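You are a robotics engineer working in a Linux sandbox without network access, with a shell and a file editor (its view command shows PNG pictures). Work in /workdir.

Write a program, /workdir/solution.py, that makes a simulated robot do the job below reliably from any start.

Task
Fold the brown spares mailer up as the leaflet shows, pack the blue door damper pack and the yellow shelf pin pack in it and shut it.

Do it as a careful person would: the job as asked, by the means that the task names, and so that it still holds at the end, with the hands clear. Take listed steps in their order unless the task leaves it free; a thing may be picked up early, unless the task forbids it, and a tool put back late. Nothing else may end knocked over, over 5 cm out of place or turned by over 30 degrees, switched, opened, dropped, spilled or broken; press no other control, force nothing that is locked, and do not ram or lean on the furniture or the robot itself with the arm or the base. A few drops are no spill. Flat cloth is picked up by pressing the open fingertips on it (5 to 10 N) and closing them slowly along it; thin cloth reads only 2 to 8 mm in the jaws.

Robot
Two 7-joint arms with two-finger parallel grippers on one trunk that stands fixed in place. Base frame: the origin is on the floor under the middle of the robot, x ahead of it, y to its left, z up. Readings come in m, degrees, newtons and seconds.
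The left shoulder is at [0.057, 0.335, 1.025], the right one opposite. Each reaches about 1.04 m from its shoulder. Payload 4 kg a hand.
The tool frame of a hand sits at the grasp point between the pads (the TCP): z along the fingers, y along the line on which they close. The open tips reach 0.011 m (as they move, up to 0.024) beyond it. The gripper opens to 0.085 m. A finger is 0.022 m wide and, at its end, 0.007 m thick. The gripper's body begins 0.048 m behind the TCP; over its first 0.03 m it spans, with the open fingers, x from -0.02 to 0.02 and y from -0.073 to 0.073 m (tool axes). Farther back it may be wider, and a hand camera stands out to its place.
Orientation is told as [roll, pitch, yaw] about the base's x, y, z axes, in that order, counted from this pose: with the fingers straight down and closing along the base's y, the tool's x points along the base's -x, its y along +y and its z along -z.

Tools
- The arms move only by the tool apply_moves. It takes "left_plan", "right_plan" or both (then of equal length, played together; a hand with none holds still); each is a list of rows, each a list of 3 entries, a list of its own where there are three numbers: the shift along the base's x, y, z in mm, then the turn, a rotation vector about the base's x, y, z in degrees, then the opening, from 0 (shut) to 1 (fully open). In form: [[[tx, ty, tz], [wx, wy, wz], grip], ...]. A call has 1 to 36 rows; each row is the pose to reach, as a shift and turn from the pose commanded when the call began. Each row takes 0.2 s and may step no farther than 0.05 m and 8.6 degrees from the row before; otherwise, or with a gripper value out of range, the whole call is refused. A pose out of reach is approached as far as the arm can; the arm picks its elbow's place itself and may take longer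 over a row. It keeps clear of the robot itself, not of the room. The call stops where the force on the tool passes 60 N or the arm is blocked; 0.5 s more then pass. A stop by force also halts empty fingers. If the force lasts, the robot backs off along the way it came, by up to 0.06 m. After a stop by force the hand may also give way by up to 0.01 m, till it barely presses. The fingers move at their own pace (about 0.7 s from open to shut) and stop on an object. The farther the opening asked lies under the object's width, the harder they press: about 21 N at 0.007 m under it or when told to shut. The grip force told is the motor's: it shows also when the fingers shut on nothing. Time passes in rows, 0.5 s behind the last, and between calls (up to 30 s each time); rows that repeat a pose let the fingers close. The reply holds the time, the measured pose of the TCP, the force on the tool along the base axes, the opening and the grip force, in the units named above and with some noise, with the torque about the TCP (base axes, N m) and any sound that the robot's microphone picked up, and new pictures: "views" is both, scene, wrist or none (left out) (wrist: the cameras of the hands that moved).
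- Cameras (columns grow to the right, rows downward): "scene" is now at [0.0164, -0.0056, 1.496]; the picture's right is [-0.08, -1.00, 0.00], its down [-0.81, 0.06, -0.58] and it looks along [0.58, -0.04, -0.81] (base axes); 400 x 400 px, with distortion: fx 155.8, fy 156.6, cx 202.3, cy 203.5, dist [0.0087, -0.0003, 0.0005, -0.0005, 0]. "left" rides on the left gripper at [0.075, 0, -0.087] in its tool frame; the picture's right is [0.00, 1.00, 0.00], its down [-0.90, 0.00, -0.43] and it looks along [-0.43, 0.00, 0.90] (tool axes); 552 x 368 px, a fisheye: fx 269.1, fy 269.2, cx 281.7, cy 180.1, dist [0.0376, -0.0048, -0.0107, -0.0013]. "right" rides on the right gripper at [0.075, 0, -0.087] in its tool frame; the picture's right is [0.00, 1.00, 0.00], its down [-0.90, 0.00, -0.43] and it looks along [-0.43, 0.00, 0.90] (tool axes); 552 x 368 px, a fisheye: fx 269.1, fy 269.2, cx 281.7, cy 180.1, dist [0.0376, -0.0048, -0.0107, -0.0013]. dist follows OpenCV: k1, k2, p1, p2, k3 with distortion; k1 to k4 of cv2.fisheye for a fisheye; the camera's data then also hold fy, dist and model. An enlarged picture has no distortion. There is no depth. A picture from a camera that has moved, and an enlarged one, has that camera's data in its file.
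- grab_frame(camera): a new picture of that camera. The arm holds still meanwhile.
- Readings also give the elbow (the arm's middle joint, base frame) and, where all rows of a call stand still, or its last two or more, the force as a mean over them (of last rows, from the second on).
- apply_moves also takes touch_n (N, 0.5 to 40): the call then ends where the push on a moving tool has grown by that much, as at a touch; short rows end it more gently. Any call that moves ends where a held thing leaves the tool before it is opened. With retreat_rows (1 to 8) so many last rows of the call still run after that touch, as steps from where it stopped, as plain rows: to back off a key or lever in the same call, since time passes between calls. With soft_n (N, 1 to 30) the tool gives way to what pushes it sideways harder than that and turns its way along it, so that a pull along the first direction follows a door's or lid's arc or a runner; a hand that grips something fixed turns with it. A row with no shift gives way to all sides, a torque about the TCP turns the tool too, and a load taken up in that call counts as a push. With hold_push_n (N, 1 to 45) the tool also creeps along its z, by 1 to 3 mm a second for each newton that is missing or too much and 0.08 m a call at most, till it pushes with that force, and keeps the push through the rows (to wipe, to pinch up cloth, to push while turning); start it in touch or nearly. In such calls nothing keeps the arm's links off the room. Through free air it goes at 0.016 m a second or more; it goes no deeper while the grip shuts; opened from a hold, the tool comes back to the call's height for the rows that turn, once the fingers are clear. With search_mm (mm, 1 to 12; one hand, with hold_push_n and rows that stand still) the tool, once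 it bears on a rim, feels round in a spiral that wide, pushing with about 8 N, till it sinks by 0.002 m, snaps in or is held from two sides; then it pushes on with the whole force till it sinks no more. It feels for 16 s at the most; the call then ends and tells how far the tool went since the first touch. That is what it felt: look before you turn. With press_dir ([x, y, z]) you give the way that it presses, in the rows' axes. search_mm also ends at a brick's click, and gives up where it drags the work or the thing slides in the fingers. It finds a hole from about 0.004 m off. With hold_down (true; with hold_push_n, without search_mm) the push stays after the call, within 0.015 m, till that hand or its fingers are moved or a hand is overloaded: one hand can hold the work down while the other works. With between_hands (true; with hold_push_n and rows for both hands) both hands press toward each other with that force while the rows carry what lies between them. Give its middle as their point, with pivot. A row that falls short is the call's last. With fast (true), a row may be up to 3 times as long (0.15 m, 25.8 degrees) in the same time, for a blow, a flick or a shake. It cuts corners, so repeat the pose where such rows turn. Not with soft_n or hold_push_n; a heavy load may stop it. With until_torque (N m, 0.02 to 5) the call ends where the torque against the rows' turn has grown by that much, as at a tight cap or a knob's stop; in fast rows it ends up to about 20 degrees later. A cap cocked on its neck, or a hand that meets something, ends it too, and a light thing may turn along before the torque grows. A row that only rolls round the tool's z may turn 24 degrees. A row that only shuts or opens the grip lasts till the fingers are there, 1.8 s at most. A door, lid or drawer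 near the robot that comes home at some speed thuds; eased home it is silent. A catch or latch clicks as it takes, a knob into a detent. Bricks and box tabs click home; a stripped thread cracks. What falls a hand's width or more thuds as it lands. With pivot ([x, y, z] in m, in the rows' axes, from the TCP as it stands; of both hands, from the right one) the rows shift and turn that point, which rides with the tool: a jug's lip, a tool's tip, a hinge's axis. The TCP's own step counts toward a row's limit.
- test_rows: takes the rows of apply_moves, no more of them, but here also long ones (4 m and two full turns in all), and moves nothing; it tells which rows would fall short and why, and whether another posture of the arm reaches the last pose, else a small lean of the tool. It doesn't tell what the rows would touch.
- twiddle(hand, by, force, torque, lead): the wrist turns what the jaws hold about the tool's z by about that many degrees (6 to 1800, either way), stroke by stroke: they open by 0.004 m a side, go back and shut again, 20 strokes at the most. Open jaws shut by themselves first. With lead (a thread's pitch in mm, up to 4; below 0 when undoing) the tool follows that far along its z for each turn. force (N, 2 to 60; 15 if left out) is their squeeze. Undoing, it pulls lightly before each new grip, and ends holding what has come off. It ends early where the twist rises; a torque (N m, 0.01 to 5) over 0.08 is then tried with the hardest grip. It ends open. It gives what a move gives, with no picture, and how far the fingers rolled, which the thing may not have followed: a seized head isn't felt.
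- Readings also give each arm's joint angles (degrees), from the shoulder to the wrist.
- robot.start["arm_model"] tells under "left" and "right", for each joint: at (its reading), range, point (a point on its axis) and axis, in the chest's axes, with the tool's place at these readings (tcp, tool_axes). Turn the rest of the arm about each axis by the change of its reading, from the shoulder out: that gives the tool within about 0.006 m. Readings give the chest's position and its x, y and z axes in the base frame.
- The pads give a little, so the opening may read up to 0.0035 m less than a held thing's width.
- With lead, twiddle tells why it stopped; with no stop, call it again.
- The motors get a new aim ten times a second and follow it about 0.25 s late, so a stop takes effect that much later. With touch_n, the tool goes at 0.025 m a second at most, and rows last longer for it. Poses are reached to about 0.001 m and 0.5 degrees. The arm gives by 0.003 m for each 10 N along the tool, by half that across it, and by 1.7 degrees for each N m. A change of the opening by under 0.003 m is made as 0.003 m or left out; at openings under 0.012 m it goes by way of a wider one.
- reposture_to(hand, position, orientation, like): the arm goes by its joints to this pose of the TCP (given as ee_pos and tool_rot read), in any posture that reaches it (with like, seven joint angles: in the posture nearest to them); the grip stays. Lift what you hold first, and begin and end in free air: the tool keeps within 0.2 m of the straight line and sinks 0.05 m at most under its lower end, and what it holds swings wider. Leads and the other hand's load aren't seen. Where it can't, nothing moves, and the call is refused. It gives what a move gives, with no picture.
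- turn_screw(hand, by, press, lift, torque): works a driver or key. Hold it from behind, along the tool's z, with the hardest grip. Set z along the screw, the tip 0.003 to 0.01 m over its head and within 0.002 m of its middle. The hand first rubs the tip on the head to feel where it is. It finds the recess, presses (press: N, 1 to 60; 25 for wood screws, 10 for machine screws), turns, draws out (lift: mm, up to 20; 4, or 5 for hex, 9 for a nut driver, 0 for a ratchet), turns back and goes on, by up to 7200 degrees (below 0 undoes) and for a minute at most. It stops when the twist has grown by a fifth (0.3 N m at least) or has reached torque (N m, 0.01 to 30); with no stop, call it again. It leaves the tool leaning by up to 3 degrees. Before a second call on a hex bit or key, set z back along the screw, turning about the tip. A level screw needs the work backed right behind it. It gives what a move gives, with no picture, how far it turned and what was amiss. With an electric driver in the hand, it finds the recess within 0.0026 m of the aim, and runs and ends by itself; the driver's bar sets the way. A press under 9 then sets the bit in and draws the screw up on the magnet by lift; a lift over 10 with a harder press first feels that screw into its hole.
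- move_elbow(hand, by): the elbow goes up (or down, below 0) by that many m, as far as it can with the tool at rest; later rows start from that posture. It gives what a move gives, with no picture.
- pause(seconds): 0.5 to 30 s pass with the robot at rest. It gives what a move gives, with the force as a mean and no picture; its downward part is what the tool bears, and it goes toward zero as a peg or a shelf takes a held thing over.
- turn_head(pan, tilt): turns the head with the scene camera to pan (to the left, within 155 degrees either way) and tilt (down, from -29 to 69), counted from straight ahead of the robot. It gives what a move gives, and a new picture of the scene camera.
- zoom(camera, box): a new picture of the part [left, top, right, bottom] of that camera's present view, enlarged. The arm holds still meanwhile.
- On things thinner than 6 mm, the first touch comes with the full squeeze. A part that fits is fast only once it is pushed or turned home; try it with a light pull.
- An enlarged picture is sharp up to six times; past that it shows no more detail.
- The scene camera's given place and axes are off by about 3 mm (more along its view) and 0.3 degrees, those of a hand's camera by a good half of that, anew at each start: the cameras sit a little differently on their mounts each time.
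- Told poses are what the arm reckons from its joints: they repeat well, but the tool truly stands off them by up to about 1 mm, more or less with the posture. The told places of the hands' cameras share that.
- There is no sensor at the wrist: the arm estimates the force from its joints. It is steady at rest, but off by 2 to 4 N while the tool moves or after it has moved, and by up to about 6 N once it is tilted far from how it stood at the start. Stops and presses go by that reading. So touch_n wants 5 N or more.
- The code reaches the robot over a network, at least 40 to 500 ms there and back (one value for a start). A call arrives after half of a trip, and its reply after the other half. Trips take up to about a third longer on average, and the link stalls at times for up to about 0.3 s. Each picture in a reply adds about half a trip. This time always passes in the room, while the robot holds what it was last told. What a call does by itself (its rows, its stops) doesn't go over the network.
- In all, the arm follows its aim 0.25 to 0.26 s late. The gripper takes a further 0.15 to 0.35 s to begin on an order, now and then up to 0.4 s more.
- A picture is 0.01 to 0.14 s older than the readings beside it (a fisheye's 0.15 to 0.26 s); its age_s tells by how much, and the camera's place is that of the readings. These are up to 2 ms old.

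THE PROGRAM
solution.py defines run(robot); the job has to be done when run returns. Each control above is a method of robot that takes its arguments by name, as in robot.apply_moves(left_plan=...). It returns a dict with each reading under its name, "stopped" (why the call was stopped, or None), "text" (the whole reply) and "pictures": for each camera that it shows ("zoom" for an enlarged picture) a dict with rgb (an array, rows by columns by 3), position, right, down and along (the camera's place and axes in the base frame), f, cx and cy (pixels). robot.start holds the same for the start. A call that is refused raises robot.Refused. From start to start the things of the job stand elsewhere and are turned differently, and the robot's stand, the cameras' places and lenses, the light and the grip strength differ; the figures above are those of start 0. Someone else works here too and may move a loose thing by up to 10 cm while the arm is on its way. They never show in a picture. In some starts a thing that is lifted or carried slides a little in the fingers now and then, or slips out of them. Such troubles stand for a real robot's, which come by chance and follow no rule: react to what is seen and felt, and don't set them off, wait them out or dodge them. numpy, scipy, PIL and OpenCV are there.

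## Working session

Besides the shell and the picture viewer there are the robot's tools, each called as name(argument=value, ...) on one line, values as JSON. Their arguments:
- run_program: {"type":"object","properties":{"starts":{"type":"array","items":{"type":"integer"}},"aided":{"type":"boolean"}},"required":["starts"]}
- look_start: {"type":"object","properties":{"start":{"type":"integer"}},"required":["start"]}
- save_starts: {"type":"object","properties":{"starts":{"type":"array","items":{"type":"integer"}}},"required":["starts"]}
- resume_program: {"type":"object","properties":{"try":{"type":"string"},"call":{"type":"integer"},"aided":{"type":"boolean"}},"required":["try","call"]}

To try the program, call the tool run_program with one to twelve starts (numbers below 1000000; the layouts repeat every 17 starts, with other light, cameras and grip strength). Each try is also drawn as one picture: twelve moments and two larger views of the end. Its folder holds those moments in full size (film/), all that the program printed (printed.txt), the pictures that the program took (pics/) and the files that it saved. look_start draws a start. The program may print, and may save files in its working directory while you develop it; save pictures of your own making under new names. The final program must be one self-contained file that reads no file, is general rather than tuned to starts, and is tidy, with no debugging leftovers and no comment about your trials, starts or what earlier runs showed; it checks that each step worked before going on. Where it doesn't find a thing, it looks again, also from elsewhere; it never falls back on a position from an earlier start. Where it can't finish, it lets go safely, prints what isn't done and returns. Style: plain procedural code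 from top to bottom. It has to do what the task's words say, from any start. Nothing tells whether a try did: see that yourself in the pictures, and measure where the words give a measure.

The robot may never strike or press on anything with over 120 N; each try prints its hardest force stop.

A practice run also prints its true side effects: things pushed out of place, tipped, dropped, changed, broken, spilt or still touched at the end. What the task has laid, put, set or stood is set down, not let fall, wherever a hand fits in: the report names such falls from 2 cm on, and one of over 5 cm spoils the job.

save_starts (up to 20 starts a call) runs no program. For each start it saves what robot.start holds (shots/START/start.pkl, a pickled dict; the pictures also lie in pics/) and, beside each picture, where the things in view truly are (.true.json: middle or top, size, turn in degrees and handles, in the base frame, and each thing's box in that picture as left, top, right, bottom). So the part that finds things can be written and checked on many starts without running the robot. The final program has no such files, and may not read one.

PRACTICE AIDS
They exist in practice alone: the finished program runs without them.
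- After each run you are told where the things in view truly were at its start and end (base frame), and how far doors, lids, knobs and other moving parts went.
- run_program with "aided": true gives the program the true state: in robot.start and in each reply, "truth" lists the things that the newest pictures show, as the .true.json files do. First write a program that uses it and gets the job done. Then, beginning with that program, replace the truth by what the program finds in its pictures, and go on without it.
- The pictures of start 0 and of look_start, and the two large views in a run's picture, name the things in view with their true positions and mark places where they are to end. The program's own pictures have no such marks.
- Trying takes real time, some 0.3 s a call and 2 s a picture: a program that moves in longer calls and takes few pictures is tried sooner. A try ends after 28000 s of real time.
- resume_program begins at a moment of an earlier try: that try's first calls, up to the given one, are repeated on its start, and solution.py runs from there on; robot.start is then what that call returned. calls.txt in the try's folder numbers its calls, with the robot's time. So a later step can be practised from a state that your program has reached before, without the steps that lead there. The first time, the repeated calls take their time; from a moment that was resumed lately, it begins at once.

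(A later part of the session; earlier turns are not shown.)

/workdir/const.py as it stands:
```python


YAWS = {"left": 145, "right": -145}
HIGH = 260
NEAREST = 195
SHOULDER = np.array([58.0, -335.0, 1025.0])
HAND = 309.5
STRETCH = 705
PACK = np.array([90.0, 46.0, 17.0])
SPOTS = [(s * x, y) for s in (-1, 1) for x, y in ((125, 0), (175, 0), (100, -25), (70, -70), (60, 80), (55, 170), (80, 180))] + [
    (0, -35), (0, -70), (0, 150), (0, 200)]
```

run_program(starts=[17,22,23,24], aided=true)

```text
start 17: the program ran to its end; ended at 630 s after 279 calls; force stops 1, the hardest at 68 N; side effects: spares box front is still touched; shelf pin pack is still touched; picture: runs/031_start17/film.png
truly, at the start (base frame, m): brown spares mailer middle [0.6, -0.11, 0.731], turned 71.0 degrees; blue door damper pack middle [0.825, -0.097, 0.738], turned 65.0 degrees; brown spares mailer inside top [0.596, -0.109, 0.733], turned 71.0 degrees; yellow shelf pin pack middle [0.783, 0.115, 0.738], turned -158.0 degrees; mailer leaflet middle [0.539, 0.235, 0.987], turned 0.0 degrees; brown spares mailer right lid wing middle [0.472, 0.044, 0.731], turned to 0.0 degrees (shut 90.0, open 0.0); brown spares mailer right back ear middle [0.558, 0.026, 0.731], turned to 0.0 degrees (shut 90.0, open 0.0); brown spares mailer right inner wall middle [0.662, 0.068, 0.731], turned to 0.0 degrees (shut 90.0, open 0.0); brown spares mailer right wall top middle [0.651, 0.037, 0.731], turned to 0.0 degrees (shut 90.0, open 0.0); brown spares mailer right outer wall middle [0.64, 0.006, 0.731], turned to -0.0 degrees (shut 90.0, open 0.0); brown spares mailer left inner wall middle [0.538, -0.288, 0.731], turned to -0.0 degrees (shut 90.0, open 0.0); brown spares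 mailer left back ear middle [0.482, -0.19, 0.731], turned to 0.0 degrees (shut 90.0, open 0.0); brown spares mailer left wall top middle [0.548, -0.257, 0.731], turned to -0.0 degrees (shut 90.0, open 0.0); brown spares mailer left outer wall middle [0.559, -0.226, 0.731], turned to -0.0 degrees (shut 90.0, open 0.0); brown spares mailer lid middle [0.439, -0.054, 0.731], turned to -0.0 degrees (shut 90.0, open 0.0); brown spares mailer back wall middle [0.518, -0.082, 0.731], turned to -0.0 degrees (shut 90.0, open 0.0)
truly, at the end (base frame, m): brown spares mailer middle [0.316, 0.038, 0.731], turned 35.0 degrees; blue door damper pack middle [0.285, 0.021, 0.741], turned -57.0 degrees; brown spares mailer inside top [0.314, 0.041, 0.733], turned 35.0 degrees; yellow shelf pin pack middle [0.429, 0.035, 0.8], turned -66.0 degrees; brown spares mailer right front ear middle [0.408, 0.064, 0.759], turned to 89.5 degrees (shut 90.0, open 0.0); brown spares mailer right wall top middle [0.391, 0.089, 0.79], turned to 93.3 degrees (shut 90.0, open 0.0); brown spares mailer right lid wing middle [0.377, 0.087, 0.822], turned to 101.3 degrees (shut 90.0, open 0.0); brown spares mailer right outer wall middle [0.393, 0.091, 0.761], turned to 89.6 degrees (shut 90.0, open 0.0); brown spares mailer right inner wall middle [0.388, 0.087, 0.761], turned to 86.0 degrees (shut 90.0, open 0.0); brown spares mailer front wall middle [0.348, -0.008, 0.761], turned to 91.3 degrees (shut 90.0, open 0.0); brown spares mailer tuck flap middle [0.337, 0.008, 0.878], turned to 50.0 degrees (shut 90.0, open 0.0); brown spares mailer right back ear middle [0.373, 0.115, 0.76], turned to 89.5 degrees (shut 90.0, open 0.0); brown spares mailer lid middle [0.304, 0.057, 0.834], turned to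 37.5 degrees (shut 90.0, open 0.0); brown spares mailer back wall middle [0.284, 0.084, 0.761], turned to 90.2 degrees (shut 90.0, open 0.0); brown spares mailer left lid wing middle [0.246, -0.004, 0.821], turned to 89.4 degrees (shut 90.0, open 0.0); brown spares mailer left front ear middle [0.26, -0.039, 0.759], turned to 89.5 degrees (shut 90.0, open 0.0)
truly, parts that move: brown spares mailer right lid wing turns from 90 (shut) to 0 (open) degrees: 0 at the start, 0 to 167.6 on the way, 101.3 at the end; brown spares mailer right back ear turns from 90 (shut) to 0 (open) degrees: 0 at the start, -77.2 to 163.9 on the way, 89.5 at the end; brown spares mailer right inner wall turns from 90 (shut) to 0 (open) degrees: 0 at the start, -0.2 to 108.4 on the way, 86 at the end; brown spares mailer right wall top turns from 90 (shut) to 0 (open) degrees: 0 at the start, -0.4 to 99.3 on the way, 93.3 at the end; brown spares mailer right outer wall turns from 90 (shut) to 0 (open) degrees: -0 at the start, -0 to 90.4 on the way, 89.6 at the end; brown spares mailer left inner wall turns from 90 (shut) to 0 (open) degrees: -0 at the start, -0 to 109.1 on the way, 88.6 at the end; brown spares mailer left back ear turns from 90 (shut) to 0 (open) degrees: 0 at the start, -77.2 to 171.7 on the way, 89.5 at the end; brown spares mailer left wall top turns from 90 (shut) to 0 (open) degrees: -0 at the start, -0.4 to 99.3 on the way, 90.7 at the end
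 LFE=-45 RFE=-45
55 123s [ 498. -215. -180.] FW=90 LFE=-45 RFE=-45
67 161s [ 499. -213. -179.] BW=96 FW=82 LBE=-41 LFE=-44 lid=-2 RBE=-41 RFE=-45 TF=1
74 176s [ 499. -143.   90.] BW=93 FW=90 LBE=-41 LFE=-44 lid=-2 RBE=-41 RFE=-45 TF=1
90 219s [ 499. -144.   90.] BW=81 FW=90 LBE=90 LFE=84 lid=-2 RBE=-41 RFE=-45 TF=1
98 235s [ 498. -143.  -90.] BW=82 FW=90 LBE=90 LFE=84 lid=-2 RBE=-41 RFE=-45 TF=1
114 278s [ 497. -144.  -90.] BW=82 FW=90 LBE=90 LFE=84 lid=-2 RBE=86 RFE=88 TF=1
144 330s [ 498. -146.  -90.] BW=91 FW=90 LBE=90 LFE=84 lid=-1 RBE=90 RFE=90 RIW=87 RLW=1 ROW=90 RWT=92 TF=1
152 347s [ 498. -144.   90.] BW=91 FW=90 LBE=90 LFE=84 lid=-1 RBE=90 RFE=90 RIW=87 RLW=1 ROW=90 RWT=92 TF=1
180 396s [ 498. -144.   90.] BW=91 FW=90 LBE=90 LFE=90 LIW=89 LOW=90 LWT=91 lid=-2 RBE=90 RFE=90 RIW=87 RLW=1 ROW=90 RWT=92 TF=1
190 420s [ 497. -145.   90.] BW=91 FW=90 LBE=90 LFE=90 LIW=89 LLW=90 LOW=90 LWT=91 lid=-1 RBE=90 RFE=90 RIW=87 RLW=1 ROW=90 RWT=92
198 438s [ 457. -144.  -90.] BW=91 FW=90 LBE=90 LFE=90 LIW=89 LLW=90 LOW=90 LWT=91 lid=-1 RBE=90 RFE=90 RIW=87 RLW=1 ROW=90 RWT=92
209 470s [ 460. -144.  -90.] BW=91 FW=90 LBE=90 LFE=90 LIW=89 LLW=90 LOW=90 LWT=91 RBE=90 RFE=90 RIW=87 RLW=87 ROW=90 RWT=92
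217 489s [438. -75.   0.] BW=91 FW=90 LBE=90 LFE=90 LIW=89 LLW=90 LOW=90 LWT=91 lid=-1 RBE=90 RFE=90 RIW=87 RLW=87 ROW=90 RWT=92
230 520s [441. -77.   1.] BW=89 FW=90 LBE=90 LFE=90 LIW=89 LLW=90 LOW=90 LWT=91 lid=-2 RBE=90 RFE=90 RIW=87 RLW=87 ROW=90 RWT=92 TF=50
233 {'blue': array([825., -97.,  65.]), 'yellow': array([ 783.,  115., -158.])}
239 {'blue': array([ 611., -188.,  104.]), 'yellow': array([ 783.,  115., -158.])}
252 565s [434. -76.   0.] BW=89 FW=90 LBE=90 LFE=90 LIW=89 LLW=90 LOW=90 LWT=91 lid=-2 RBE=90 RFE=90 RIW=87 RLW=87 ROW=90 RWT=92 TF=50
252 {'blue': array([396., -72., -92.]), 'yellow': array([ 783.,  115., -158.])}
255 {'blue': array([396., -72., -92.]), 'yellow': array([ 783.,  115., -158.])}
261 {'blue': array([396., -72., -92.]), 'yellow': array([ 604.,  -52., -179.])}
272 612s [410.  32.  24.] BW=91 FW=91 LBE=90 LFE=90 LIW=89 LLW=90 LOW=90 LWT=91 lid=43 RBE=90 RFE=90 RIW=87 RLW=87 ROW=90 RWT=92 TF=50
272 {'blue': array([372.,  21., -69.]), 'yellow': array([453., -68., -90.])}
275 {'blue': array([372.,  21., -69.]), 'yellow': array([453., -68., -90.])}
TROUBLE 279 stopped in row 7 (right hand): the force on the tool passed its limit at 68 N (the readings are from after the stop); the commanded pose is now the measured one
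real 1590.4206638336182

start 22: the program ran to its end; ended at 618 s after 295 calls; force stops 0; side effects: none; picture: runs/031_start22/film.png
truly, at the start (base frame, m): brown spares mailer middle [0.511, -0.056, 0.731], turned 135.0 degrees; blue door damper pack middle [0.797, -0.145, 0.738], turned -73.0 degrees; brown spares mailer inside top [0.508, -0.059, 0.733], turned 135.0 degrees; yellow shelf pin pack middle [0.786, -0.005, 0.738], turned 80.0 degrees; mailer leaflet middle [0.55, 0.283, 0.987], turned 0.0 degrees; brown spares mailer left back ear middle [0.532, -0.198, 0.731], turned to 0.0 degrees (shut 90.0, open 0.0); brown spares mailer right front ear middle [0.489, 0.085, 0.731], turned to -0.0 degrees (shut 90.0, open 0.0); brown spares mailer left lid wing middle [0.463, -0.251, 0.731], turned to 0.0 degrees (shut 90.0, open 0.0); brown spares mailer back wall middle [0.45, -0.117, 0.731], turned to -0.0 degrees (shut 90.0, open 0.0); brown spares mailer lid middle [0.39, -0.177, 0.731], turned to -0.0 degrees (shut 90.0, open 0.0); brown spares mailer left outer wall middle [0.598, -0.143, 0.731], turned to -0.0 degrees (shut 90.0, open 0.0); brown spares mailer left wall top middle [0.621, -0.167, 0.731], turned to 0.0 degrees (shut 90.0, open 0.0); brown spares mailer right wall top middle [0.4, 0.054, 0.731], turned to 0.0 degrees (shut 90.0, open 0.0); brown spares mailer left inner wall middle [0.644, -0.189, 0.731], turned to 0.0 degrees (shut 90.0, open 0.0); brown spares mailer right outer wall middle [0.423, 0.03, 0.731], turned to -0.0 degrees (shut 90.0, open 0.0); brown spares mailer right inner wall middle [0.377, 0.076, 0.731], turned to 0.0 degrees (shut 90.0, open 0.0)
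truly, at the end (base frame, m): brown spares mailer middle [0.457, -0.029, 0.731], turned 0.0 degrees; blue door damper pack middle [0.413, -0.025, 0.741], turned -93.0 degrees; brown spares mailer inside top [0.457, -0.025, 0.733], turned 0.0 degrees; yellow shelf pin pack middle [0.476, -0.027, 0.741], turned 90.0 degrees; mailer leaflet middle [0.55, 0.283, 0.987], turned 0.0 degrees; brown spares mailer back wall middle [0.457, 0.026, 0.761], turned to 91.2 degrees (shut 90.0, open 0.0); brown spares mailer left wall top middle [0.367, -0.029, 0.791], turned to 90.0 degrees (shut 90.0, open 0.0); brown spares mailer lid middle [0.457, -0.029, 0.788], turned to 91.1 degrees (shut 90.0, open 0.0); brown spares mailer left back ear middle [0.367, 0.002, 0.759], turned to 89.5 degrees (shut 90.0, open 0.0); brown spares mailer left lid wing middle [0.375, -0.029, 0.767], turned to 89.6 degrees (shut 90.0, open 0.0); brown spares mailer right wall top middle [0.547, -0.03, 0.79], turned to 91.8 degrees (shut 90.0, open 0.0); brown spares mailer left inner wall middle [0.371, -0.029, 0.762], turned to 89.3 degrees (shut 90.0, open 0.0); brown spares mailer left outer wall middle [0.364, -0.029, 0.761], turned to 89.5 degrees (shut 90.0, open 0.0); brown spares mailer front wall middle [0.457, -0.086, 0.761], turned to 89.2 degrees (shut 90.0, open 0.0); brown spares mailer tuck flap middle [0.457, -0.083, 0.76], turned to 88.4 degrees (shut 90.0, open 0.0); brown spares mailer right lid wing middle [0.54, -0.029, 0.767], turned to 89.0 degrees (shut 90.0, open 0.0)
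truly, parts that move: brown spares mailer left back ear turns from 90 (shut) to 0 (open) degrees: 0 at the start, -78.8 to 172 on the way, 89.5 at the end; brown spares mailer right front ear turns from 90 (shut) to 0 (open) degrees: -0 at the start, -78.8 to 169.8 on the way, 89.5 at the end; brown spares mailer left lid wing turns from 90 (shut) to 0 (open) degrees: 0 at the start, 0 to 172 on the way, 89.6 at the end; brown spares mailer back wall turns from 90 (shut) to 0 (open) degrees: -0 at the start, -0 to 162.8 on the way, 91.2 at the end; brown spares mailer lid turns from 90 (shut) to 0 (open) degrees: -0 at the start, -16.7 to 91.2 on the way, 91.1 at the end; brown spares mailer left outer wall turns from 90 (shut) to 0 (open) degrees: -0 at the start, -0 to 90.5 on the way, 89.5 at the end; brown spares mailer left wall top turns from 90 (shut) to 0 (open) degrees: 0 at the start, -0.4 to 99.2 on the way, 90 at the end; brown spares mailer right wall top turns from 90 (shut) to 0 (open) degrees: 0 at the start, -0.4 to 99.5 on the way, 91.8 at the end
97.] 
22 42s [521. -86.  62.] 
29 54s [ 532. -127.   29.] 
36 67s [ 514. -173.    6.] 
43 78s [ 516. -181.    2.] 
62 122s [ 517. -178.    3.] FW=98 LFE=-44 RFE=-44
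70 139s [ 522. -166. -180.] FW=90 LFE=-44 RFE=-44
83 176s [ 523. -164. -179.] BW=97 FW=82 LBE=-43 LFE=-44 lid=-4 RBE=-43 RFE=-44 TF=1
90 190s [521. -96.  90.] BW=94 FW=90 LBE=-43 LFE=-44 lid=-4 RBE=-43 RFE=-44 TF=1
106 232s [521. -96.  90.] BW=82 FW=90 LBE=90 LFE=82 lid=-3 RBE=-43 RFE=-44 TF=1
114 249s [520. -97. -90.] BW=82 FW=90 LBE=89 LFE=82 lid=-4 RBE=-43 RFE=-44 TF=1
130 289s [520. -97. -90.] BW=82 FW=90 LBE=89 LFE=82 lid=-4 RBE=84 RFE=88 TF=1
159 339s [521. -97. -90.] BW=89 FW=90 LBE=89 LFE=82 lid=-3 RBE=90 RFE=90 RIW=88 RLW=1 ROW=90 RWT=92 TF=1
167 355s [521. -94.  90.] BW=89 FW=90 LBE=89 LFE=82 lid=-3 RBE=90 RFE=90 RIW=88 RLW=1 ROW=90 RWT=92 TF=1
193 397s [521. -94.  90.] BW=89 FW=91 LBE=90 LFE=90 LIW=89 LOW=90 LWT=90 lid=-3 RBE=90 RFE=90 RIW=88 RLW=1 ROW=90 RWT=92 TF=1
203 421s [522. -95.  90.] BW=91 FW=91 LBE=90 LFE=90 LIW=89 LLW=90 LOW=90 LWT=90 lid=-2 RBE=90 RFE=90 RIW=88 RLW=1 ROW=90 RWT=92
211 438s [480. -95. -90.] BW=91 FW=90 LBE=90 LFE=90 LIW=89 LLW=90 LOW=90 LWT=90 lid=-3 RBE=90 RFE=90 RIW=88 RLW=1 ROW=90 RWT=92
222 467s [481. -97. -90.] BW=90 FW=90 LBE=90 LFE=90 LIW=89 LLW=90 LOW=90 LWT=90 lid=-3 RBE=90 RFE=90 RIW=88 RLW=87 ROW=90 RWT=92
230 485s [460. -27.   0.] BW=90 FW=90 LBE=90 LFE=90 LIW=89 LLW=90 LOW=90 LWT=90 lid=-3 RBE=90 RFE=90 RIW=88 RLW=87 ROW=90 RWT=92
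243 517s [462. -27.   1.] BW=90 FW=90 LBE=90 LFE=90 LIW=89 LLW=90 LOW=90 LWT=90 lid=-2 RBE=90 RFE=90 RIW=88 RLW=87 ROW=90 RWT=92 TF=50
246 {'blue': array([ 797., -145.,  -73.]), 'yellow': array([786.,  -5.,  80.])}
252 {'blue': array([ 641., -178.,  -73.]), 'yellow': array([786.,  -5.,  80.])}
264 552s [455. -27.   0.] BW=90 FW=90 LBE=90 LFE=90 LIW=89 LLW=90 LOW=90 LWT=90 lid=-3 RBE=90 RFE=90 RIW=88 RLW=87 ROW=90 RWT=92 TF=50
264 {'blue': array([417., -23., -91.]), 'yellow': array([786.,  -5.,  80.])}
267 {'blue': array([417., -23., -91.]), 'yellow': array([786.,  -5.,  80.])}
273 {'blue': array([417., -23., -91.]), 'yellow': array([625., -71.,  69.])}
283 587s [455. -26.   0.] BW=90 FW=90 LBE=90 LFE=90 LIW=89 LLW=90 LOW=90 LWT=90 lid=-3 RBE=90 RFE=90 RIW=88 RLW=87 ROW=90 RWT=92 TF=50
283 {'blue': array([410., -23., -92.]), 'yellow': array([473., -23.,  90.])}
295 618s [457. -29.   0.] BW=91 FW=89 LBE=90 LFE=90 LIW=89 LLW=90 LOW=90 LWT=90 lid=91 RBE=90 RFE=90 RIW=88 RLW=89 ROW=90 RWT=92 TF=88
real 1611.2341227531433

start 23: the program ran to its end; ended at 746 s after 288 calls; force stops 0; side effects: none; picture: runs/031_start23/film.png
truly, at the start (base frame, m): brown spares mailer middle [0.523, -0.053, 0.731], turned -95.0 degrees; blue door damper pack middle [0.915, 0.051, 0.738], turned 126.0 degrees; brown spares mailer inside top [0.527, -0.053, 0.733], turned -95.0 degrees; yellow shelf pin pack middle [0.811, 0.151, 0.738], turned -5.0 degrees; brown spares mailer right wall top middle [0.511, -0.208, 0.731], turned to -0.0 degrees (shut 90.0, open 0.0); brown spares mailer right inner wall middle [0.509, -0.24, 0.731], turned to -0.0 degrees (shut 90.0, open 0.0); brown spares mailer right outer wall middle [0.514, -0.175, 0.731], turned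 to -0.0 degrees (shut 90.0, open 0.0); brown spares mailer right front ear middle [0.43, -0.161, 0.731], turned to -0.0 degrees (shut 90.0, open 0.0); brown spares mailer right back ear middle [0.599, -0.174, 0.731], turned to 0.0 degrees (shut 90.0, open 0.0); brown spares mailer front wall middle [0.438, -0.046, 0.731], turned to 0.0 degrees (shut 90.0, open 0.0); brown spares mailer right lid wing middle [0.686, -0.17, 0.731], turned to 0.0 degrees (shut 90.0, open 0.0); brown spares mailer back wall middle [0.609, -0.06, 0.731], turned to -0.0 degrees (shut 90.0, open 0.0); mailer leaflet middle [0.65, 0.283, 0.987], turned 0.0 degrees; brown spares mailer left front ear middle [0.448, 0.068, 0.731], turned to -0.0 degrees (shut 90.0, open 0.0); brown spares mailer lid middle [0.693, -0.066, 0.731], turned to -0.0 degrees (shut 90.0, open 0.0); brown spares mailer left inner wall middle [0.538, 0.135, 0.731], turned to 0.0 degrees (shut 90.0, open 0.0)
truly, at the end (base frame, m): brown spares mailer middle [0.465, -0.029, 0.731], turned 0.0 degrees; blue door damper pack middle [0.423, -0.024, 0.741], turned -92.0 degrees; brown spares mailer inside top [0.465, -0.025, 0.733], turned 0.0 degrees; yellow shelf pin pack middle [0.483, -0.026, 0.741], turned -89.0 degrees; brown spares mailer back wall middle [0.465, 0.027, 0.761], turned to 91.2 degrees (shut 90.0, open 0.0); brown spares mailer left wall top middle [0.375, -0.029, 0.791], turned to 83.6 degrees (shut 90.0, open 0.0); brown spares mailer lid middle [0.465, -0.028, 0.788], turned to 91.1 degrees (shut 90.0, open 0.0); brown spares mailer left back ear middle [0.375, 0.002, 0.759], turned to 89.5 degrees (shut 90.0, open 0.0); brown spares mailer left lid wing middle [0.383, -0.028, 0.767], turned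 to 91.6 degrees (shut 90.0, open 0.0); brown spares mailer right wall top middle [0.555, -0.028, 0.79], turned to 90.5 degrees (shut 90.0, open 0.0); brown spares mailer left inner wall middle [0.378, -0.029, 0.762], turned to 95.6 degrees (shut 90.0, open 0.0); brown spares mailer left outer wall middle [0.371, -0.029, 0.761], turned to 89.6 degrees (shut 90.0, open 0.0); brown spares mailer front wall middle [0.465, -0.086, 0.761], turned to 89.2 degrees (shut 90.0, open 0.0); brown spares mailer tuck flap middle [0.465, -0.083, 0.76], turned to 88.4 degrees (shut 90.0, open 0.0); brown spares mailer right lid wing middle [0.547, -0.028, 0.767], turned to 89.0 degrees (shut 90.0, open 0.0); brown spares mailer right back ear middle [0.555, 0.003, 0.759], turned to 89.5 degrees (shut 90.0, open 0.0)
truly, parts that move: brown spares mailer right wall top turns from 90 (shut) to 0 (open) degrees: -0 at the start, -0.1 to 99.2 on the way, 90.5 at the end; brown spares mailer right inner wall turns from 90 (shut) to 0 (open) degrees: -0 at the start, -0.3 to 109 on the way, 88.8 at the end; brown spares mailer right outer wall turns from 90 (shut) to 0 (open) degrees: -0 at the start, -0 to 90.4 on the way, 89.5 at the end; brown spares mailer right front ear turns from 90 (shut) to 0 (open) degrees: -0 at the start, -78.8 to 169.2 on the way, 89.5 at the end; brown spares mailer right back ear turns from 90 (shut) to 0 (open) degrees: 0 at the start, -78.8 to 162.7 on the way, 89.5 at the end; brown spares mailer front wall turns from 90 (shut) to 0 (open) degrees: 0 at the start, 0 to 165.1 on the way, 89.2 at the end; brown spares mailer right lid wing turns from 90 (shut) to 0 (open) degrees: 0 at the start, 0 to 168.6 on the way, 89 at the end; brown spares mailer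 back wall turns from 90 (shut) to 0 (open) degrees: -0 at the start, -0.2 to 162.7 on the way, 91.2 at the end
496. -115.  -30.] 
29 65s [ 517. -181.   -3.] 
48 118s [ 519. -172.    0.] FW=99 LFE=-45 LIW=-1 RFE=-45
56 139s [ 529. -166.  180.] FW=90 LFE=-45 RFE=-45
69 182s [ 529. -164. -179.] BW=98 FW=82 LBE=-44 LFE=-45 lid=-4 RBE=-44 RFE=-45 TF=1
76 199s [530. -96.  90.] BW=95 FW=90 LBE=-44 LFE=-45 lid=-4 RBE=-44 RFE=-45 TF=1
92 250s [530. -96.  90.] BW=82 FW=90 LBE=92 LFE=84 lid=-4 RBE=-44 RFE=-45 TF=1
100 272s [529. -95. -90.] BW=82 FW=90 LBE=91 LFE=84 lid=-4 RBE=-44 RFE=-45 TF=1
116 318s [528. -94. -90.] BW=82 FW=90 LBE=91 LFE=84 lid=-4 RBE=86 RFE=90 TF=1
145 378s [528. -94. -90.] BW=91 FW=90 LBE=91 LFE=84 lid=-3 RBE=90 RFE=90 RIW=89 RLW=1 ROW=90 RWT=90 TF=1
153 399s [529. -95.  90.] BW=91 FW=90 LBE=91 LFE=84 lid=-3 RBE=90 RFE=90 RIW=89 RLW=1 ROW=90 RWT=90 TF=1
179 452s [529. -94.  90.] BW=91 FW=90 LBE=90 LFE=90 LIW=96 LOW=90 LWT=83 lid=-3 RBE=90 RFE=90 RIW=89 RLW=1 ROW=90 RWT=90 TF=1
189 480s [530. -93.  90.] BW=91 FW=90 LBE=90 LFE=90 LIW=96 LLW=92 LOW=90 LWT=83 lid=-3 RBE=90 RFE=90 RIW=89 ROW=90 RWT=90
197 500s [489. -97. -90.] BW=91 FW=90 LBE=90 LFE=90 LIW=96 LLW=92 LOW=90 LWT=83 lid=-3 RBE=90 RFE=90 RIW=89 ROW=90 RWT=90
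208 534s [488. -97. -90.] BW=90 FW=90 LBE=90 LFE=90 LIW=96 LLW=92 LOW=90 LWT=83 lid=-3 RBE=90 RFE=90 RIW=89 RLW=89 ROW=90 RWT=90
216 558s [469. -27.   0.] BW=90 FW=90 LBE=90 LFE=90 LIW=96 LLW=92 LOW=90 LWT=83 lid=-3 RBE=90 RFE=90 RIW=89 RLW=89 ROW=90 RWT=90
229 593s [470. -27.   1.] BW=90 FW=90 LBE=90 LFE=90 LIW=96 LLW=92 LOW=90 LWT=84 lid=-3 RBE=90 RFE=90 RIW=89 RLW=89 ROW=90 RWT=90 TF=51
232 {'blue': array([915.,  51., 126.]), 'yellow': array([811., 151.,  -5.])}
238 {'blue': array([900., -47., 160.]), 'yellow': array([811., 151.,  -5.])}
244 {'blue': array([ 634., -118.,  103.]), 'yellow': array([811., 151.,  -5.])}
257 662s [463. -27.   1.] BW=90 FW=90 LBE=90 LFE=90 LIW=96 LLW=92 LOW=90 LWT=84 lid=-3 RBE=90 RFE=90 RIW=89 RLW=89 ROW=90 RWT=90 TF=51
257 {'blue': array([425., -24., -91.]), 'yellow': array([811., 151.,  -5.])}
260 {'blue': array([425., -24., -91.]), 'yellow': array([811., 151.,  -5.])}
266 {'blue': array([425., -24., -91.]), 'yellow': array([667.,  35., -90.])}
276 708s [463. -27.   0.] BW=90 FW=90 LBE=90 LFE=90 LIW=96 LLW=92 LOW=90 LWT=84 lid=-3 RBE=90 RFE=90 RIW=89 RLW=89 ROW=90 RWT=90 TF=51
276 {'blue': array([422., -23., -91.]), 'yellow': array([482., -24., -89.])}
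288 744s [465. -29.   0.] BW=91 FW=89 LBE=90 LFE=90 LIW=96 LLW=92 LOW=90 LWT=84 lid=91 RBE=90 RFE=90 RIW=89 RLW=89 ROW=90 RWT=90 TF=88
real 1906.4665417671204

start 24: the program ran to its end; ended at 397 s after 156 calls; force stops 1, the hardest at 60 N; side effects: spares box front is still touched; spares box left inner is still touched; picture: runs/031_start24/film.png
truly, at the start (base frame, m): brown spares mailer middle [0.524, 0.092, 0.731], turned 55.0 degrees; blue door damper pack middle [0.856, 0.126, 0.738], turned -97.0 degrees; brown spares mailer inside top [0.521, 0.094, 0.733], turned 55.0 degrees; yellow shelf pin pack middle [0.768, -0.016, 0.738], turned 146.0 degrees; mailer leaflet middle [0.55, 0.433, 0.987], turned 0.0 degrees; brown spares mailer right lid wing middle [0.443, 0.275, 0.731], turned to 0.0 degrees (shut 90.0, open 0.0); brown spares mailer right back ear middle [0.521, 0.235, 0.731], turned to 0.0 degrees (shut 90.0, open 0.0); brown spares mailer left front ear middle [0.528, -0.051, 0.731], turned to -0.0 degrees (shut 90.0, open 0.0); brown spares mailer left inner wall middle [0.416, -0.062, 0.731], turned to 0.0 degrees (shut 90.0, open 0.0); brown spares mailer right inner wall middle [0.632, 0.246, 0.731], turned to 0.0 degrees (shut 90.0, open 0.0); brown spares mailer right wall top middle [0.613, 0.22, 0.731], turned to 0.0 degrees (shut 90.0, open 0.0); brown spares mailer left wall top middle [0.435, -0.036, 0.731], turned to 0.0 degrees (shut 90.0, open 0.0); brown spares mailer right outer wall middle [0.595, 0.193, 0.731], turned to -0.0 degrees (shut 90.0, open 0.0); brown spares mailer lid middle [0.384, 0.19, 0.731], turned to -0.0 degrees (shut 90.0, open 0.0); brown spares mailer left outer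 wall middle [0.454, -0.009, 0.731], turned to -0.0 degrees (shut 90.0, open 0.0); brown spares mailer tuck flap middle [0.318, 0.236, 0.731], turned to -0.0 degrees (shut 90.0, open 0.0)
truly, at the end (base frame, m): brown spares mailer middle [0.491, 0.07, 0.731], turned 90.0 degrees; blue door damper pack middle [0.856, 0.126, 0.738], turned -97.0 degrees; brown spares mailer inside top [0.487, 0.07, 0.733], turned 90.0 degrees; yellow shelf pin pack middle [0.777, -0.026, 0.738], turned 153.0 degrees; brown spares mailer right front ear middle [0.522, 0.16, 0.759], turned to 89.5 degrees (shut 90.0, open 0.0); brown spares mailer front wall middle [0.547, 0.07, 0.761], turned to 90.6 degrees (shut 90.0, open 0.0); brown spares mailer left inner wall middle [0.491, -0.076, 0.767], turned to 40.3 degrees (shut 90.0, open 0.0); brown spares mailer left front ear middle [0.522, -0.022, 0.759], turned to 85.2 degrees (shut 90.0, open 0.0); brown spares mailer right inner wall middle [0.491, 0.156, 0.762], turned to 94.6 degrees (shut 90.0, open 0.0); brown spares mailer right outer wall middle [0.491, 0.163, 0.761], turned to 89.6 degrees (shut 90.0, open 0.0); brown spares mailer right wall top middle [0.491, 0.16, 0.791], turned to 84.7 degrees (shut 90.0, open 0.0); brown spares mailer left outer wall middle [0.491, -0.053, 0.732], turned to 1.5 degrees (shut 90.0, open 0.0); brown spares mailer left wall top middle [0.491, -0.084, 0.736], turned to 66.8 degrees (shut 90.0, open 0.0); brown spares mailer left lid wing middle [0.431, -0.034, 0.846], turned to 0.0 degrees (shut 90.0, open 0.0); brown spares mailer left back ear middle [0.437, -0.045, 0.76], turned to 4.8 degrees (shut 90.0, open 0.0); brown spares mailer right back ear middle [0.46, 0.16, 0.759], turned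 to 89.5 degrees (shut 90.0, open 0.0)
truly, parts that move: brown spares mailer right lid wing turns from 90 (shut) to 0 (open) degrees: 0 at the start, 0 to 5.1 on the way, 1.4 at the end; brown spares mailer right back ear turns from 90 (shut) to 0 (open) degrees: 0 at the start, -78.8 to 161.4 on the way, 89.5 at the end; brown spares mailer left front ear turns from 90 (shut) to 0 (open) degrees: -0 at the start, -78.8 to 161.5 on the way, 85.2 at the end; brown spares mailer left inner wall turns from 90 (shut) to 0 (open) degrees: 0 at the start, 0 to 49.4 on the way, 40.3 at the end; brown spares mailer right inner wall turns from 90 (shut) to 0 (open) degrees: 0 at the start, 0 to 99.7 on the way, 94.6 at the end; brown spares mailer right wall top turns from 90 (shut) to 0 (open) degrees: 0 at the start, -0.5 to 99 on the way, 84.7 at the end; brown spares mailer left wall top turns from 90 (shut) to 0 (open) degrees: 0 at the start, -0.5 to 90.9 on the way, 66.8 at the end; brown spares mailer right outer wall turns from 90 (shut) to 0 (open) degrees: -0 at the start, -0.1 to 90.4 on the way, 89.6 at the end
edge -97.0 ahead 482.83187245519593
7 13s [524.  92.  55.] 
15 32s [527.  12.  31.] 
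22 46s [491. -41.   4.] 
40 96s [491. -39.   5.] FW=99 LFE=-45 RFE=-45
48 115s [482. -17. 180.] FW=90 LFE=-45 RFE=-45
62 160s [ 482.  -15. -180.] BW=99 FW=82 LBE=-44 LFE=-45 lid=-5 RBE=-44 RFE=-45 TF=1
69 177s [482.  53.  90.] BW=96 FW=90 LBE=-44 LFE=-45 lid=-5 RBE=-44 RFE=-45 TF=1
85 224s [483.  52.  90.] BW=95 FW=90 LBE=5 LFE=85 LWT=1 lid=-5 RBE=-44 RFE=-45 TF=-1
93 244s [482.  55. -90.] BW=92 FW=90 LBE=5 LFE=85 LWT=1 lid=-6 RBE=-44 RFE=-45 TF=-1
109 291s [483.  55. -90.] BW=81 FW=90 LBE=5 LFE=85 LWT=1 lid=-5 RBE=85 RFE=89 TF=-1
139 351s [483.  55. -90.] BW=91 FW=90 LBE=5 LFE=85 LWT=1 lid=-4 RBE=90 RFE=90 RIW=95 RLW=1 ROW=90 RWT=85 TF=-1
147 371s [482.  55.  90.] BW=91 FW=90 LBE=4 LFE=85 LWT=1 lid=-5 RBE=90 RFE=90 RIW=95 RLW=1 ROW=90 RWT=85 TF=-1
TROUBLE 156 stopped in row 3 (right hand): the force on the tool passed its limit at 60 N (the readings are from after the stop); the commanded pose is now the measured one
real 950.5324115753174
```

```bash
cd /workdir; sed -n '238,279p' runs/031_start17/log.txt | cut -c1-260; echo; sed -n '68,86p' runs/031_start24/log.txt | cut -c1-300
```

```text
238 grab_frame look_for/locate_packs/pictures 
239 zoom look_for/locate_packs/pictures 
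240 541 put_in r[169 -114 6] F[0 1 1] w68  
241 543 put_in r[169 -111 11] F[-1 1 1] w45 b=([612,-188,739],104,0) 
242 549 put_in r[167 -93 34] F[0 -1 0] w45 b=([609,-167,766],-64,9) 
243 552 put_in r[-18 -7 77] F[1 0 -1] w45 b=([423,-83,809],-89,0) 
244 554 put_in r[-17 4 10] F[-1 -2 3] w45 M=([441,-77,732],1,0) b=([424,-72,742],-89,0) 
245 556 put_in r[-17 5 9] F[-1 -1 0] w54 M=([441,-77,731],1,0) b=([424,-72,741],-89,0) 
246 558 put_in r[-18 -1 45] F[1 1 -1] w54  
247 559 put_in r[28 -3 49] F[-1 0 -1] w0  
248 562 put_in r[0 4 12] F[0 0 -1] w0 M=([434,-76,731],0,0) b=([396,-72,741],-92,0) 
249 564 put_in r[ 0 -59 256] F[1 1 0] w47  
250 565 look l[-51 143 201] F[0 -1 -1] w0 r[ 0 -19 260] F[0 -1 0] w47  
251 grab_frame look/locate/pictures 
252 zoom look/locate/pictures 
253 571 look_for r[170 80 236] F[0 0 -1] w68  
254 grab_frame look_for/locate_packs/pictures 
255 zoom look_for/locate_packs/pictures 
256 575 draw_near r[409 229 17] F[-1 0 -3] w26  
257 580 draw_near r[188 -91 4] F[0 0 1] w26 y=([604,-52,738],-179,0) 
258 581 draw_near r[191 -83 60] F[0 1 0] w26  
259 583 look_for r[145 -135 234] F[-1 0 0] w68  
260 grab_frame look_for/locate_packs/pictures 
261 zoom look_for/locate_packs/pictures 
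262 589 put_in r[170 25 7] F[0 -1 2] w68 BW=91 lid=80 RLW=89 TF=53 M=([417,-6,731],17,0) b=([379,-11,741],-75,0) 
263 591 put_in r[168 24 11] F[0 0 0] w46 lid=77 M=([416,-5,731],18,0) y=([604,-52,739],-179,0) 
264 597 put_in r[167 -45 35] F[-1 0 -1] w46 lid=43 RLW=88 TF=50 M=([421,6,731],24,0) b=([384,-3,741],-69,0) y=([600,-121,766],15,29) 
265 602 put_in r[18 -6 78] F[0 -1 -2] w46 y=([452,-82,809],-90,0) 
266 604 put_in r[19 6 12] F[0 1 4] w45 FW=91 M=([410,32,731],24,0) b=([372,21,741],-69,0) y=([453,-68,746],-90,9) 
267 607 put_in r[18 5 9] F[0 0 1] w54 y=([453,-68,738],-90,0) 
268 608 put_in r[18 -1 44] F[0 -1 0] w54 RLW=87 
269 610 put_in r[ 0 -59 261] F[-1 0 1] w48  
270 612 look l[-45 142 200] F[1 0 -1] w0 r[ 0 -19 261] F[0 0 0] w48  
271 grab_frame look/locate/pictures 
272 zoom look/locate/pictures 
273 618 look_for r[-21 -112 236] F[0 0 1] w67  
274 grab_frame look_for/locate_packs/pictures 
275 zoom look_for/locate_packs/pictures 
276 623 put_in r[ -1 -109 7] F[-1 0 0] w67  
277 624 put_in r[ -2 -111 11] F[-1 0 -1] w46 y=([453,-68,739],-90,0) 
278 628 put_in r[17 -7 78] F[0 0 -1] w45 BW=90 LLW=89 lid=38 RLW=104 M=([319,38,731],34,0) b=([287,20,741],-58,0) y=([428,33,809],-66,0) 
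279 630 put_in r[18 -2 59] F[-2 -1 6] w47 RIW=86 RLW=101 RWT=93 M=([316,38,731],35,0) b=([285,21,741],-57,0) y=([429,35,800],-66,20) STOP stops so far: 1, the hardest at 68 N stopped in row 7 (right hand): the force on the tool passed its limit at 68 N (the re

68 grab_frame turn_to/look/locate/pictures 
69 zoom turn_to/look/locate/pictures 
70 183 fold_ears/clamp l[210 109 208] F[-1 0 0] w55 r[-121 -44 263] F[1 0 0] w18  
71 189 fold_ears/clamp l[48 -56 17] F[0 0 0] w35 r[-200 -60 121] F[0 1 1] w0  
72 192 fold_ears/clamp l[48 -57 10] F[0 0 0] w3 M=([482,53,732],90,0) 
73 193 fold_ears/clamp l[47 -57 7] F[7 7 25] w3 M=([483,52,732],90,0) 
74 196 fold_ears r[-127 115 22] F[0 1 0] w0  
75 201 fold_ears r[-65 41 22] F[-11 8 6] w0 BW=115 FW=93 LBE=19 LOW=-7 LWT=6 lid=-9 ROW=2 M=([503,62,734],94,2) 
76 205 fold_ears r[-189 30 40] F[2 0 0] w0 BW=96 FW=91 LBE=5 LFE=-44 LOW=0 LWT=1 ROW=1 M=([488,48,732],91,0) 
77 207 fold_ears r[-126 -115 21] F[0 0 0] w0 lid=-5 
78 212 fold_ears r[-59 -37 21] F[1 2 1] w0 LFE=162 M=([487,48,732],91,0) 
79 215 fold_ears r[-190 -30 40] F[2 1 0] w0 LFE=85 
80 216 fold_ears/unclamp l[47 -57 6] F[1 -2 1] w3 FW=90 M=([483,52,732],90,0) 
81 218 fold_ears/unclamp l[46 -57 8] F[1 -1 0] w34 BW=95 M=([483,52,731],90,0) 
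82 220 fold_ears/unclamp l[170 -70 170] F[0 -1 1] w34  
83 224 look l[210 109 200] F[0 -1 0] w34 r[-1 -21 257] F[-2 -1 0] w46 TF=-1 
84 grab_frame look/locate/pictures 
85 zoom look/locate/pictures 
86 230 turn_to/carry r[ 1 -56 23] F[0 0 0] w46  
```

```bash
cd /workdir; for s in 17 22 23 24; do echo == $s; grep -n "STOP\|short\|heard\|left the" runs/031_start$s/log.txt | cut -c1-330; done; awk '$1>=262 && $1<=272' runs/031_start17/joints.txt | sed 's/  */ /g' | cut -d'r' -f2; awk '$1>=70 && $1<=80' runs/031_start24/joints.txt | sed 's/  */ /g'
```

```text
== 17
126:126 305 roll_side r[75 -25 41] F[1 0 1] w43 RIW=16 RWT=99 M=([498,-145,732],-90,0) STOP stopped in row 3 (right hand): the held thing left the tool; the commanded pose is now the measured one
134:134 315 roll_side r[90 -25 80] F[-1 0 1] w30  heard: click, click
163:163 372 roll_side r[-80 -26 19] F[0 0 1] w31 LIW=53 M=([500,-145,732],90,0) STOP stopped in row 3 (right hand): the held thing left the tool; the commanded pose is now the measured one
166:166 376 roll_side r[-88 -26 11] F[1 0 1] w19 LIW=91 LWT=78 M=([501,-147,732],90,0) STOP stopped in row 2 (right hand): the held thing left the tool; the commanded pose is now the measured one
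173:173 386 roll_side r[-87 -20 60] F[1 5 16] w0 LIW=90 LWT=91 M=([501,-146,731],90,0) heard: click, click
279:279 630 put_in r[18 -2 59] F[-2 -1 6] w47 RIW=86 RLW=101 RWT=93 M=([316,38,731],35,0) b=([285,21,741],-57,0) y=([429,35,800],-66,20) STOP stops so far: 1, the hardest at 68 N stopped in row 7 (right hand): the force on the tool passed its limit at 68 N (the readings are from after the stop); the commanded pose is now the mea
== 22
57:57 114 raise_wall r[-20 -40 40] F[0 1 0] w85 FW=123 LFE=-44 RFE=-44 M=([517,-178,732],4,0) STOP stopped in row 3 (right hand): the held thing left the tool; the commanded pose is now the measured one
152:152 329 roll_side r[86 -20 61] F[0 -2 16] w0 RIW=88 RWT=93 M=([523,-99,731],-90,0) heard: click, click
184:184 385 roll_side r[-88 -20 86] F[0 -1 -2] w0 M=([524,-95,731],90,0) heard: click, click
== 23
43:43 110 raise_wall r[-20 -39 39] F[-1 0 -1] w85 FW=121 LFE=-45 LIW=-7 LOW=-2 LWT=-6 RFE=-45 M=([519,-172,732],0,0) STOP stopped in row 3 (right hand): the held thing left the tool; the commanded pose is now the measured one
137:137 364 roll_side r[88 -21 66] F[0 0 0] w0  heard: click, click
172:172 441 roll_side r[-88 -20 62] F[0 5 13] w0 LIW=96 LWT=83 M=([532,-96,731],90,0) heard: click, click
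== 24
126:126 330 roll_side r[91 -26 10] F[-1 1 0] w9 FW=89 RIW=100 ROW=90 RWT=81 STOP heard: click, click stopped in row 2 (right hand): the held thing left the tool; the commanded pose is now the measured one
156:156 397 roll_side r[-100 -32 63] F[1 0 1] w51 LIW=40 LOW=2 LWT=66 M=([491,70,731],90,0) STOP stops so far: 1, the hardest at 60 N stopped in row 3 (right hand): the force on the tool passed its limit at 60 N (the readings are from after the stop); the commanded pose is now the measured one
 [604 -51 737 -17 -1 1] el [ 461 -349 1151] j [ -1 73 -68 89 90 67 93]
 [602 -52 741 -18 -1 1] el [ 460 -350 1155] j [ -2 73 -68 89 90 67 93]
 [ 601 -121 765 -7 -11 -162] el [ 429 -449 1189] j [-16 68 -68 88 68 57 -46]
 [ 452 -82 808 0 -18 -270] el [ 355 -414 1313] j [ -14 48 -55 109 38 36 -147]
 [ 453 -70 742 0 -18 -270] el [ 390 -382 1281] j [ -8 53 -46 110 44 27 -152]
 [ 452 -71 739 0 -18 -270] el [ 391 -382 1280] j [ -8 53 -46 110 44 26 -152]
 [ 452 -77 774 0 -18 -270] el [ 373 -397 1298] j [ -11 50 -50 110 41 31 -149]
 [ 434 -135 991 0 0 -270] el [ 259 -385 1391] j [ -13 30 -63 91 27 76 -144]
 [ 434 -95 991 0 0 -270] el [ 280 -361 1382] j [ -6 33 -62 87 29 78 -149]
70 l [373 263 938 0 0 164] el [ 139 376 1436] j [-26 13 -44 116 11 56 -8] r [ 526 -68 993 0 0 -215] el [ 274 -248 1378] j [ 22 33 -13 68 7 80 -69]
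71 l [538 101 747 0 8 270] el [ 375 290 1301] j [ 8 49 -21 92 13 38 -122] r [ 542 -147 851 0 -20 -180] el [ 321 -382 1351] j [-10 40 -29 93 -2 46 -11]
72 l [539 101 740 0 8 270] el [ 377 289 1298] j [ 8 50 -20 92 13 38 -122] r [ 542 -147 850 0 -20 -180] el [ 321 -382 1351] j [-10 40 -29 93 -2 46 -11]
73 l [539 100 737 0 8 270] el [ 377 287 1298] j [ 9 50 -20 92 13 38 -122] r [ 542 -147 851 0 -20 -180] el [ 321 -382 1351] j [-10 40 -29 93 -2 46 -11]
74 l [539 99 737 0 8 270] el [ 377 287 1298] j [ 9 50 -20 92 13 37 -122] r [ 367 -74 752 20 -49 -158] el [ 397 -535 1171] j [-30 70 -48 112 -7 31 29]
75 l [556 112 738 -3 7 272] el [ 375 287 1300] j [ 9 49 -18 92 14 36 -124] r [ 441 -12 752 19 -49 -159] el [ 433 -472 1160] j [-20 72 -48 97 -8 37 22]
76 l [543 96 736 -1 8 271] el [ 378 285 1297] j [ 9 50 -20 92 13 36 -123] r [ 452 -136 770 20 -49 -158] el [ 385 -550 1177] j [-33 69 -46 95 -5 51 28]
77 l [543 96 736 -1 8 271] el [ 378 285 1297] j [ 9 50 -20 92 13 36 -123] r [ 597 -73 751 0 -53 -180] el [ 420 -511 1145] j [-26 74 -47 85 -14 36 18]
78 l [543 96 736 -1 8 271] el [ 378 286 1297] j [ 9 50 -20 92 13 36 -122] r [ 519 -6 751 0 -53 -180] el [ 425 -496 1151] j [-23 73 -51 101 -17 19 19]
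79 l [543 96 736 -1 8 271] el [ 378 286 1297] j [ 9 50 -20 92 13 36 -122] r [ 512 -137 770 0 -53 -180] el [ 359 -583 1178] j [-39 69 -49 102 -13 32 23]
80 l [539 100 736 0 8 270] el [ 378 288 1297] j [ 9 50 -20 92 13 37 -122] r [ 513 -137 770 0 -53 -180] el [ 360 -583 1178] j [-39 69 -49 102 -13 32 23]
```

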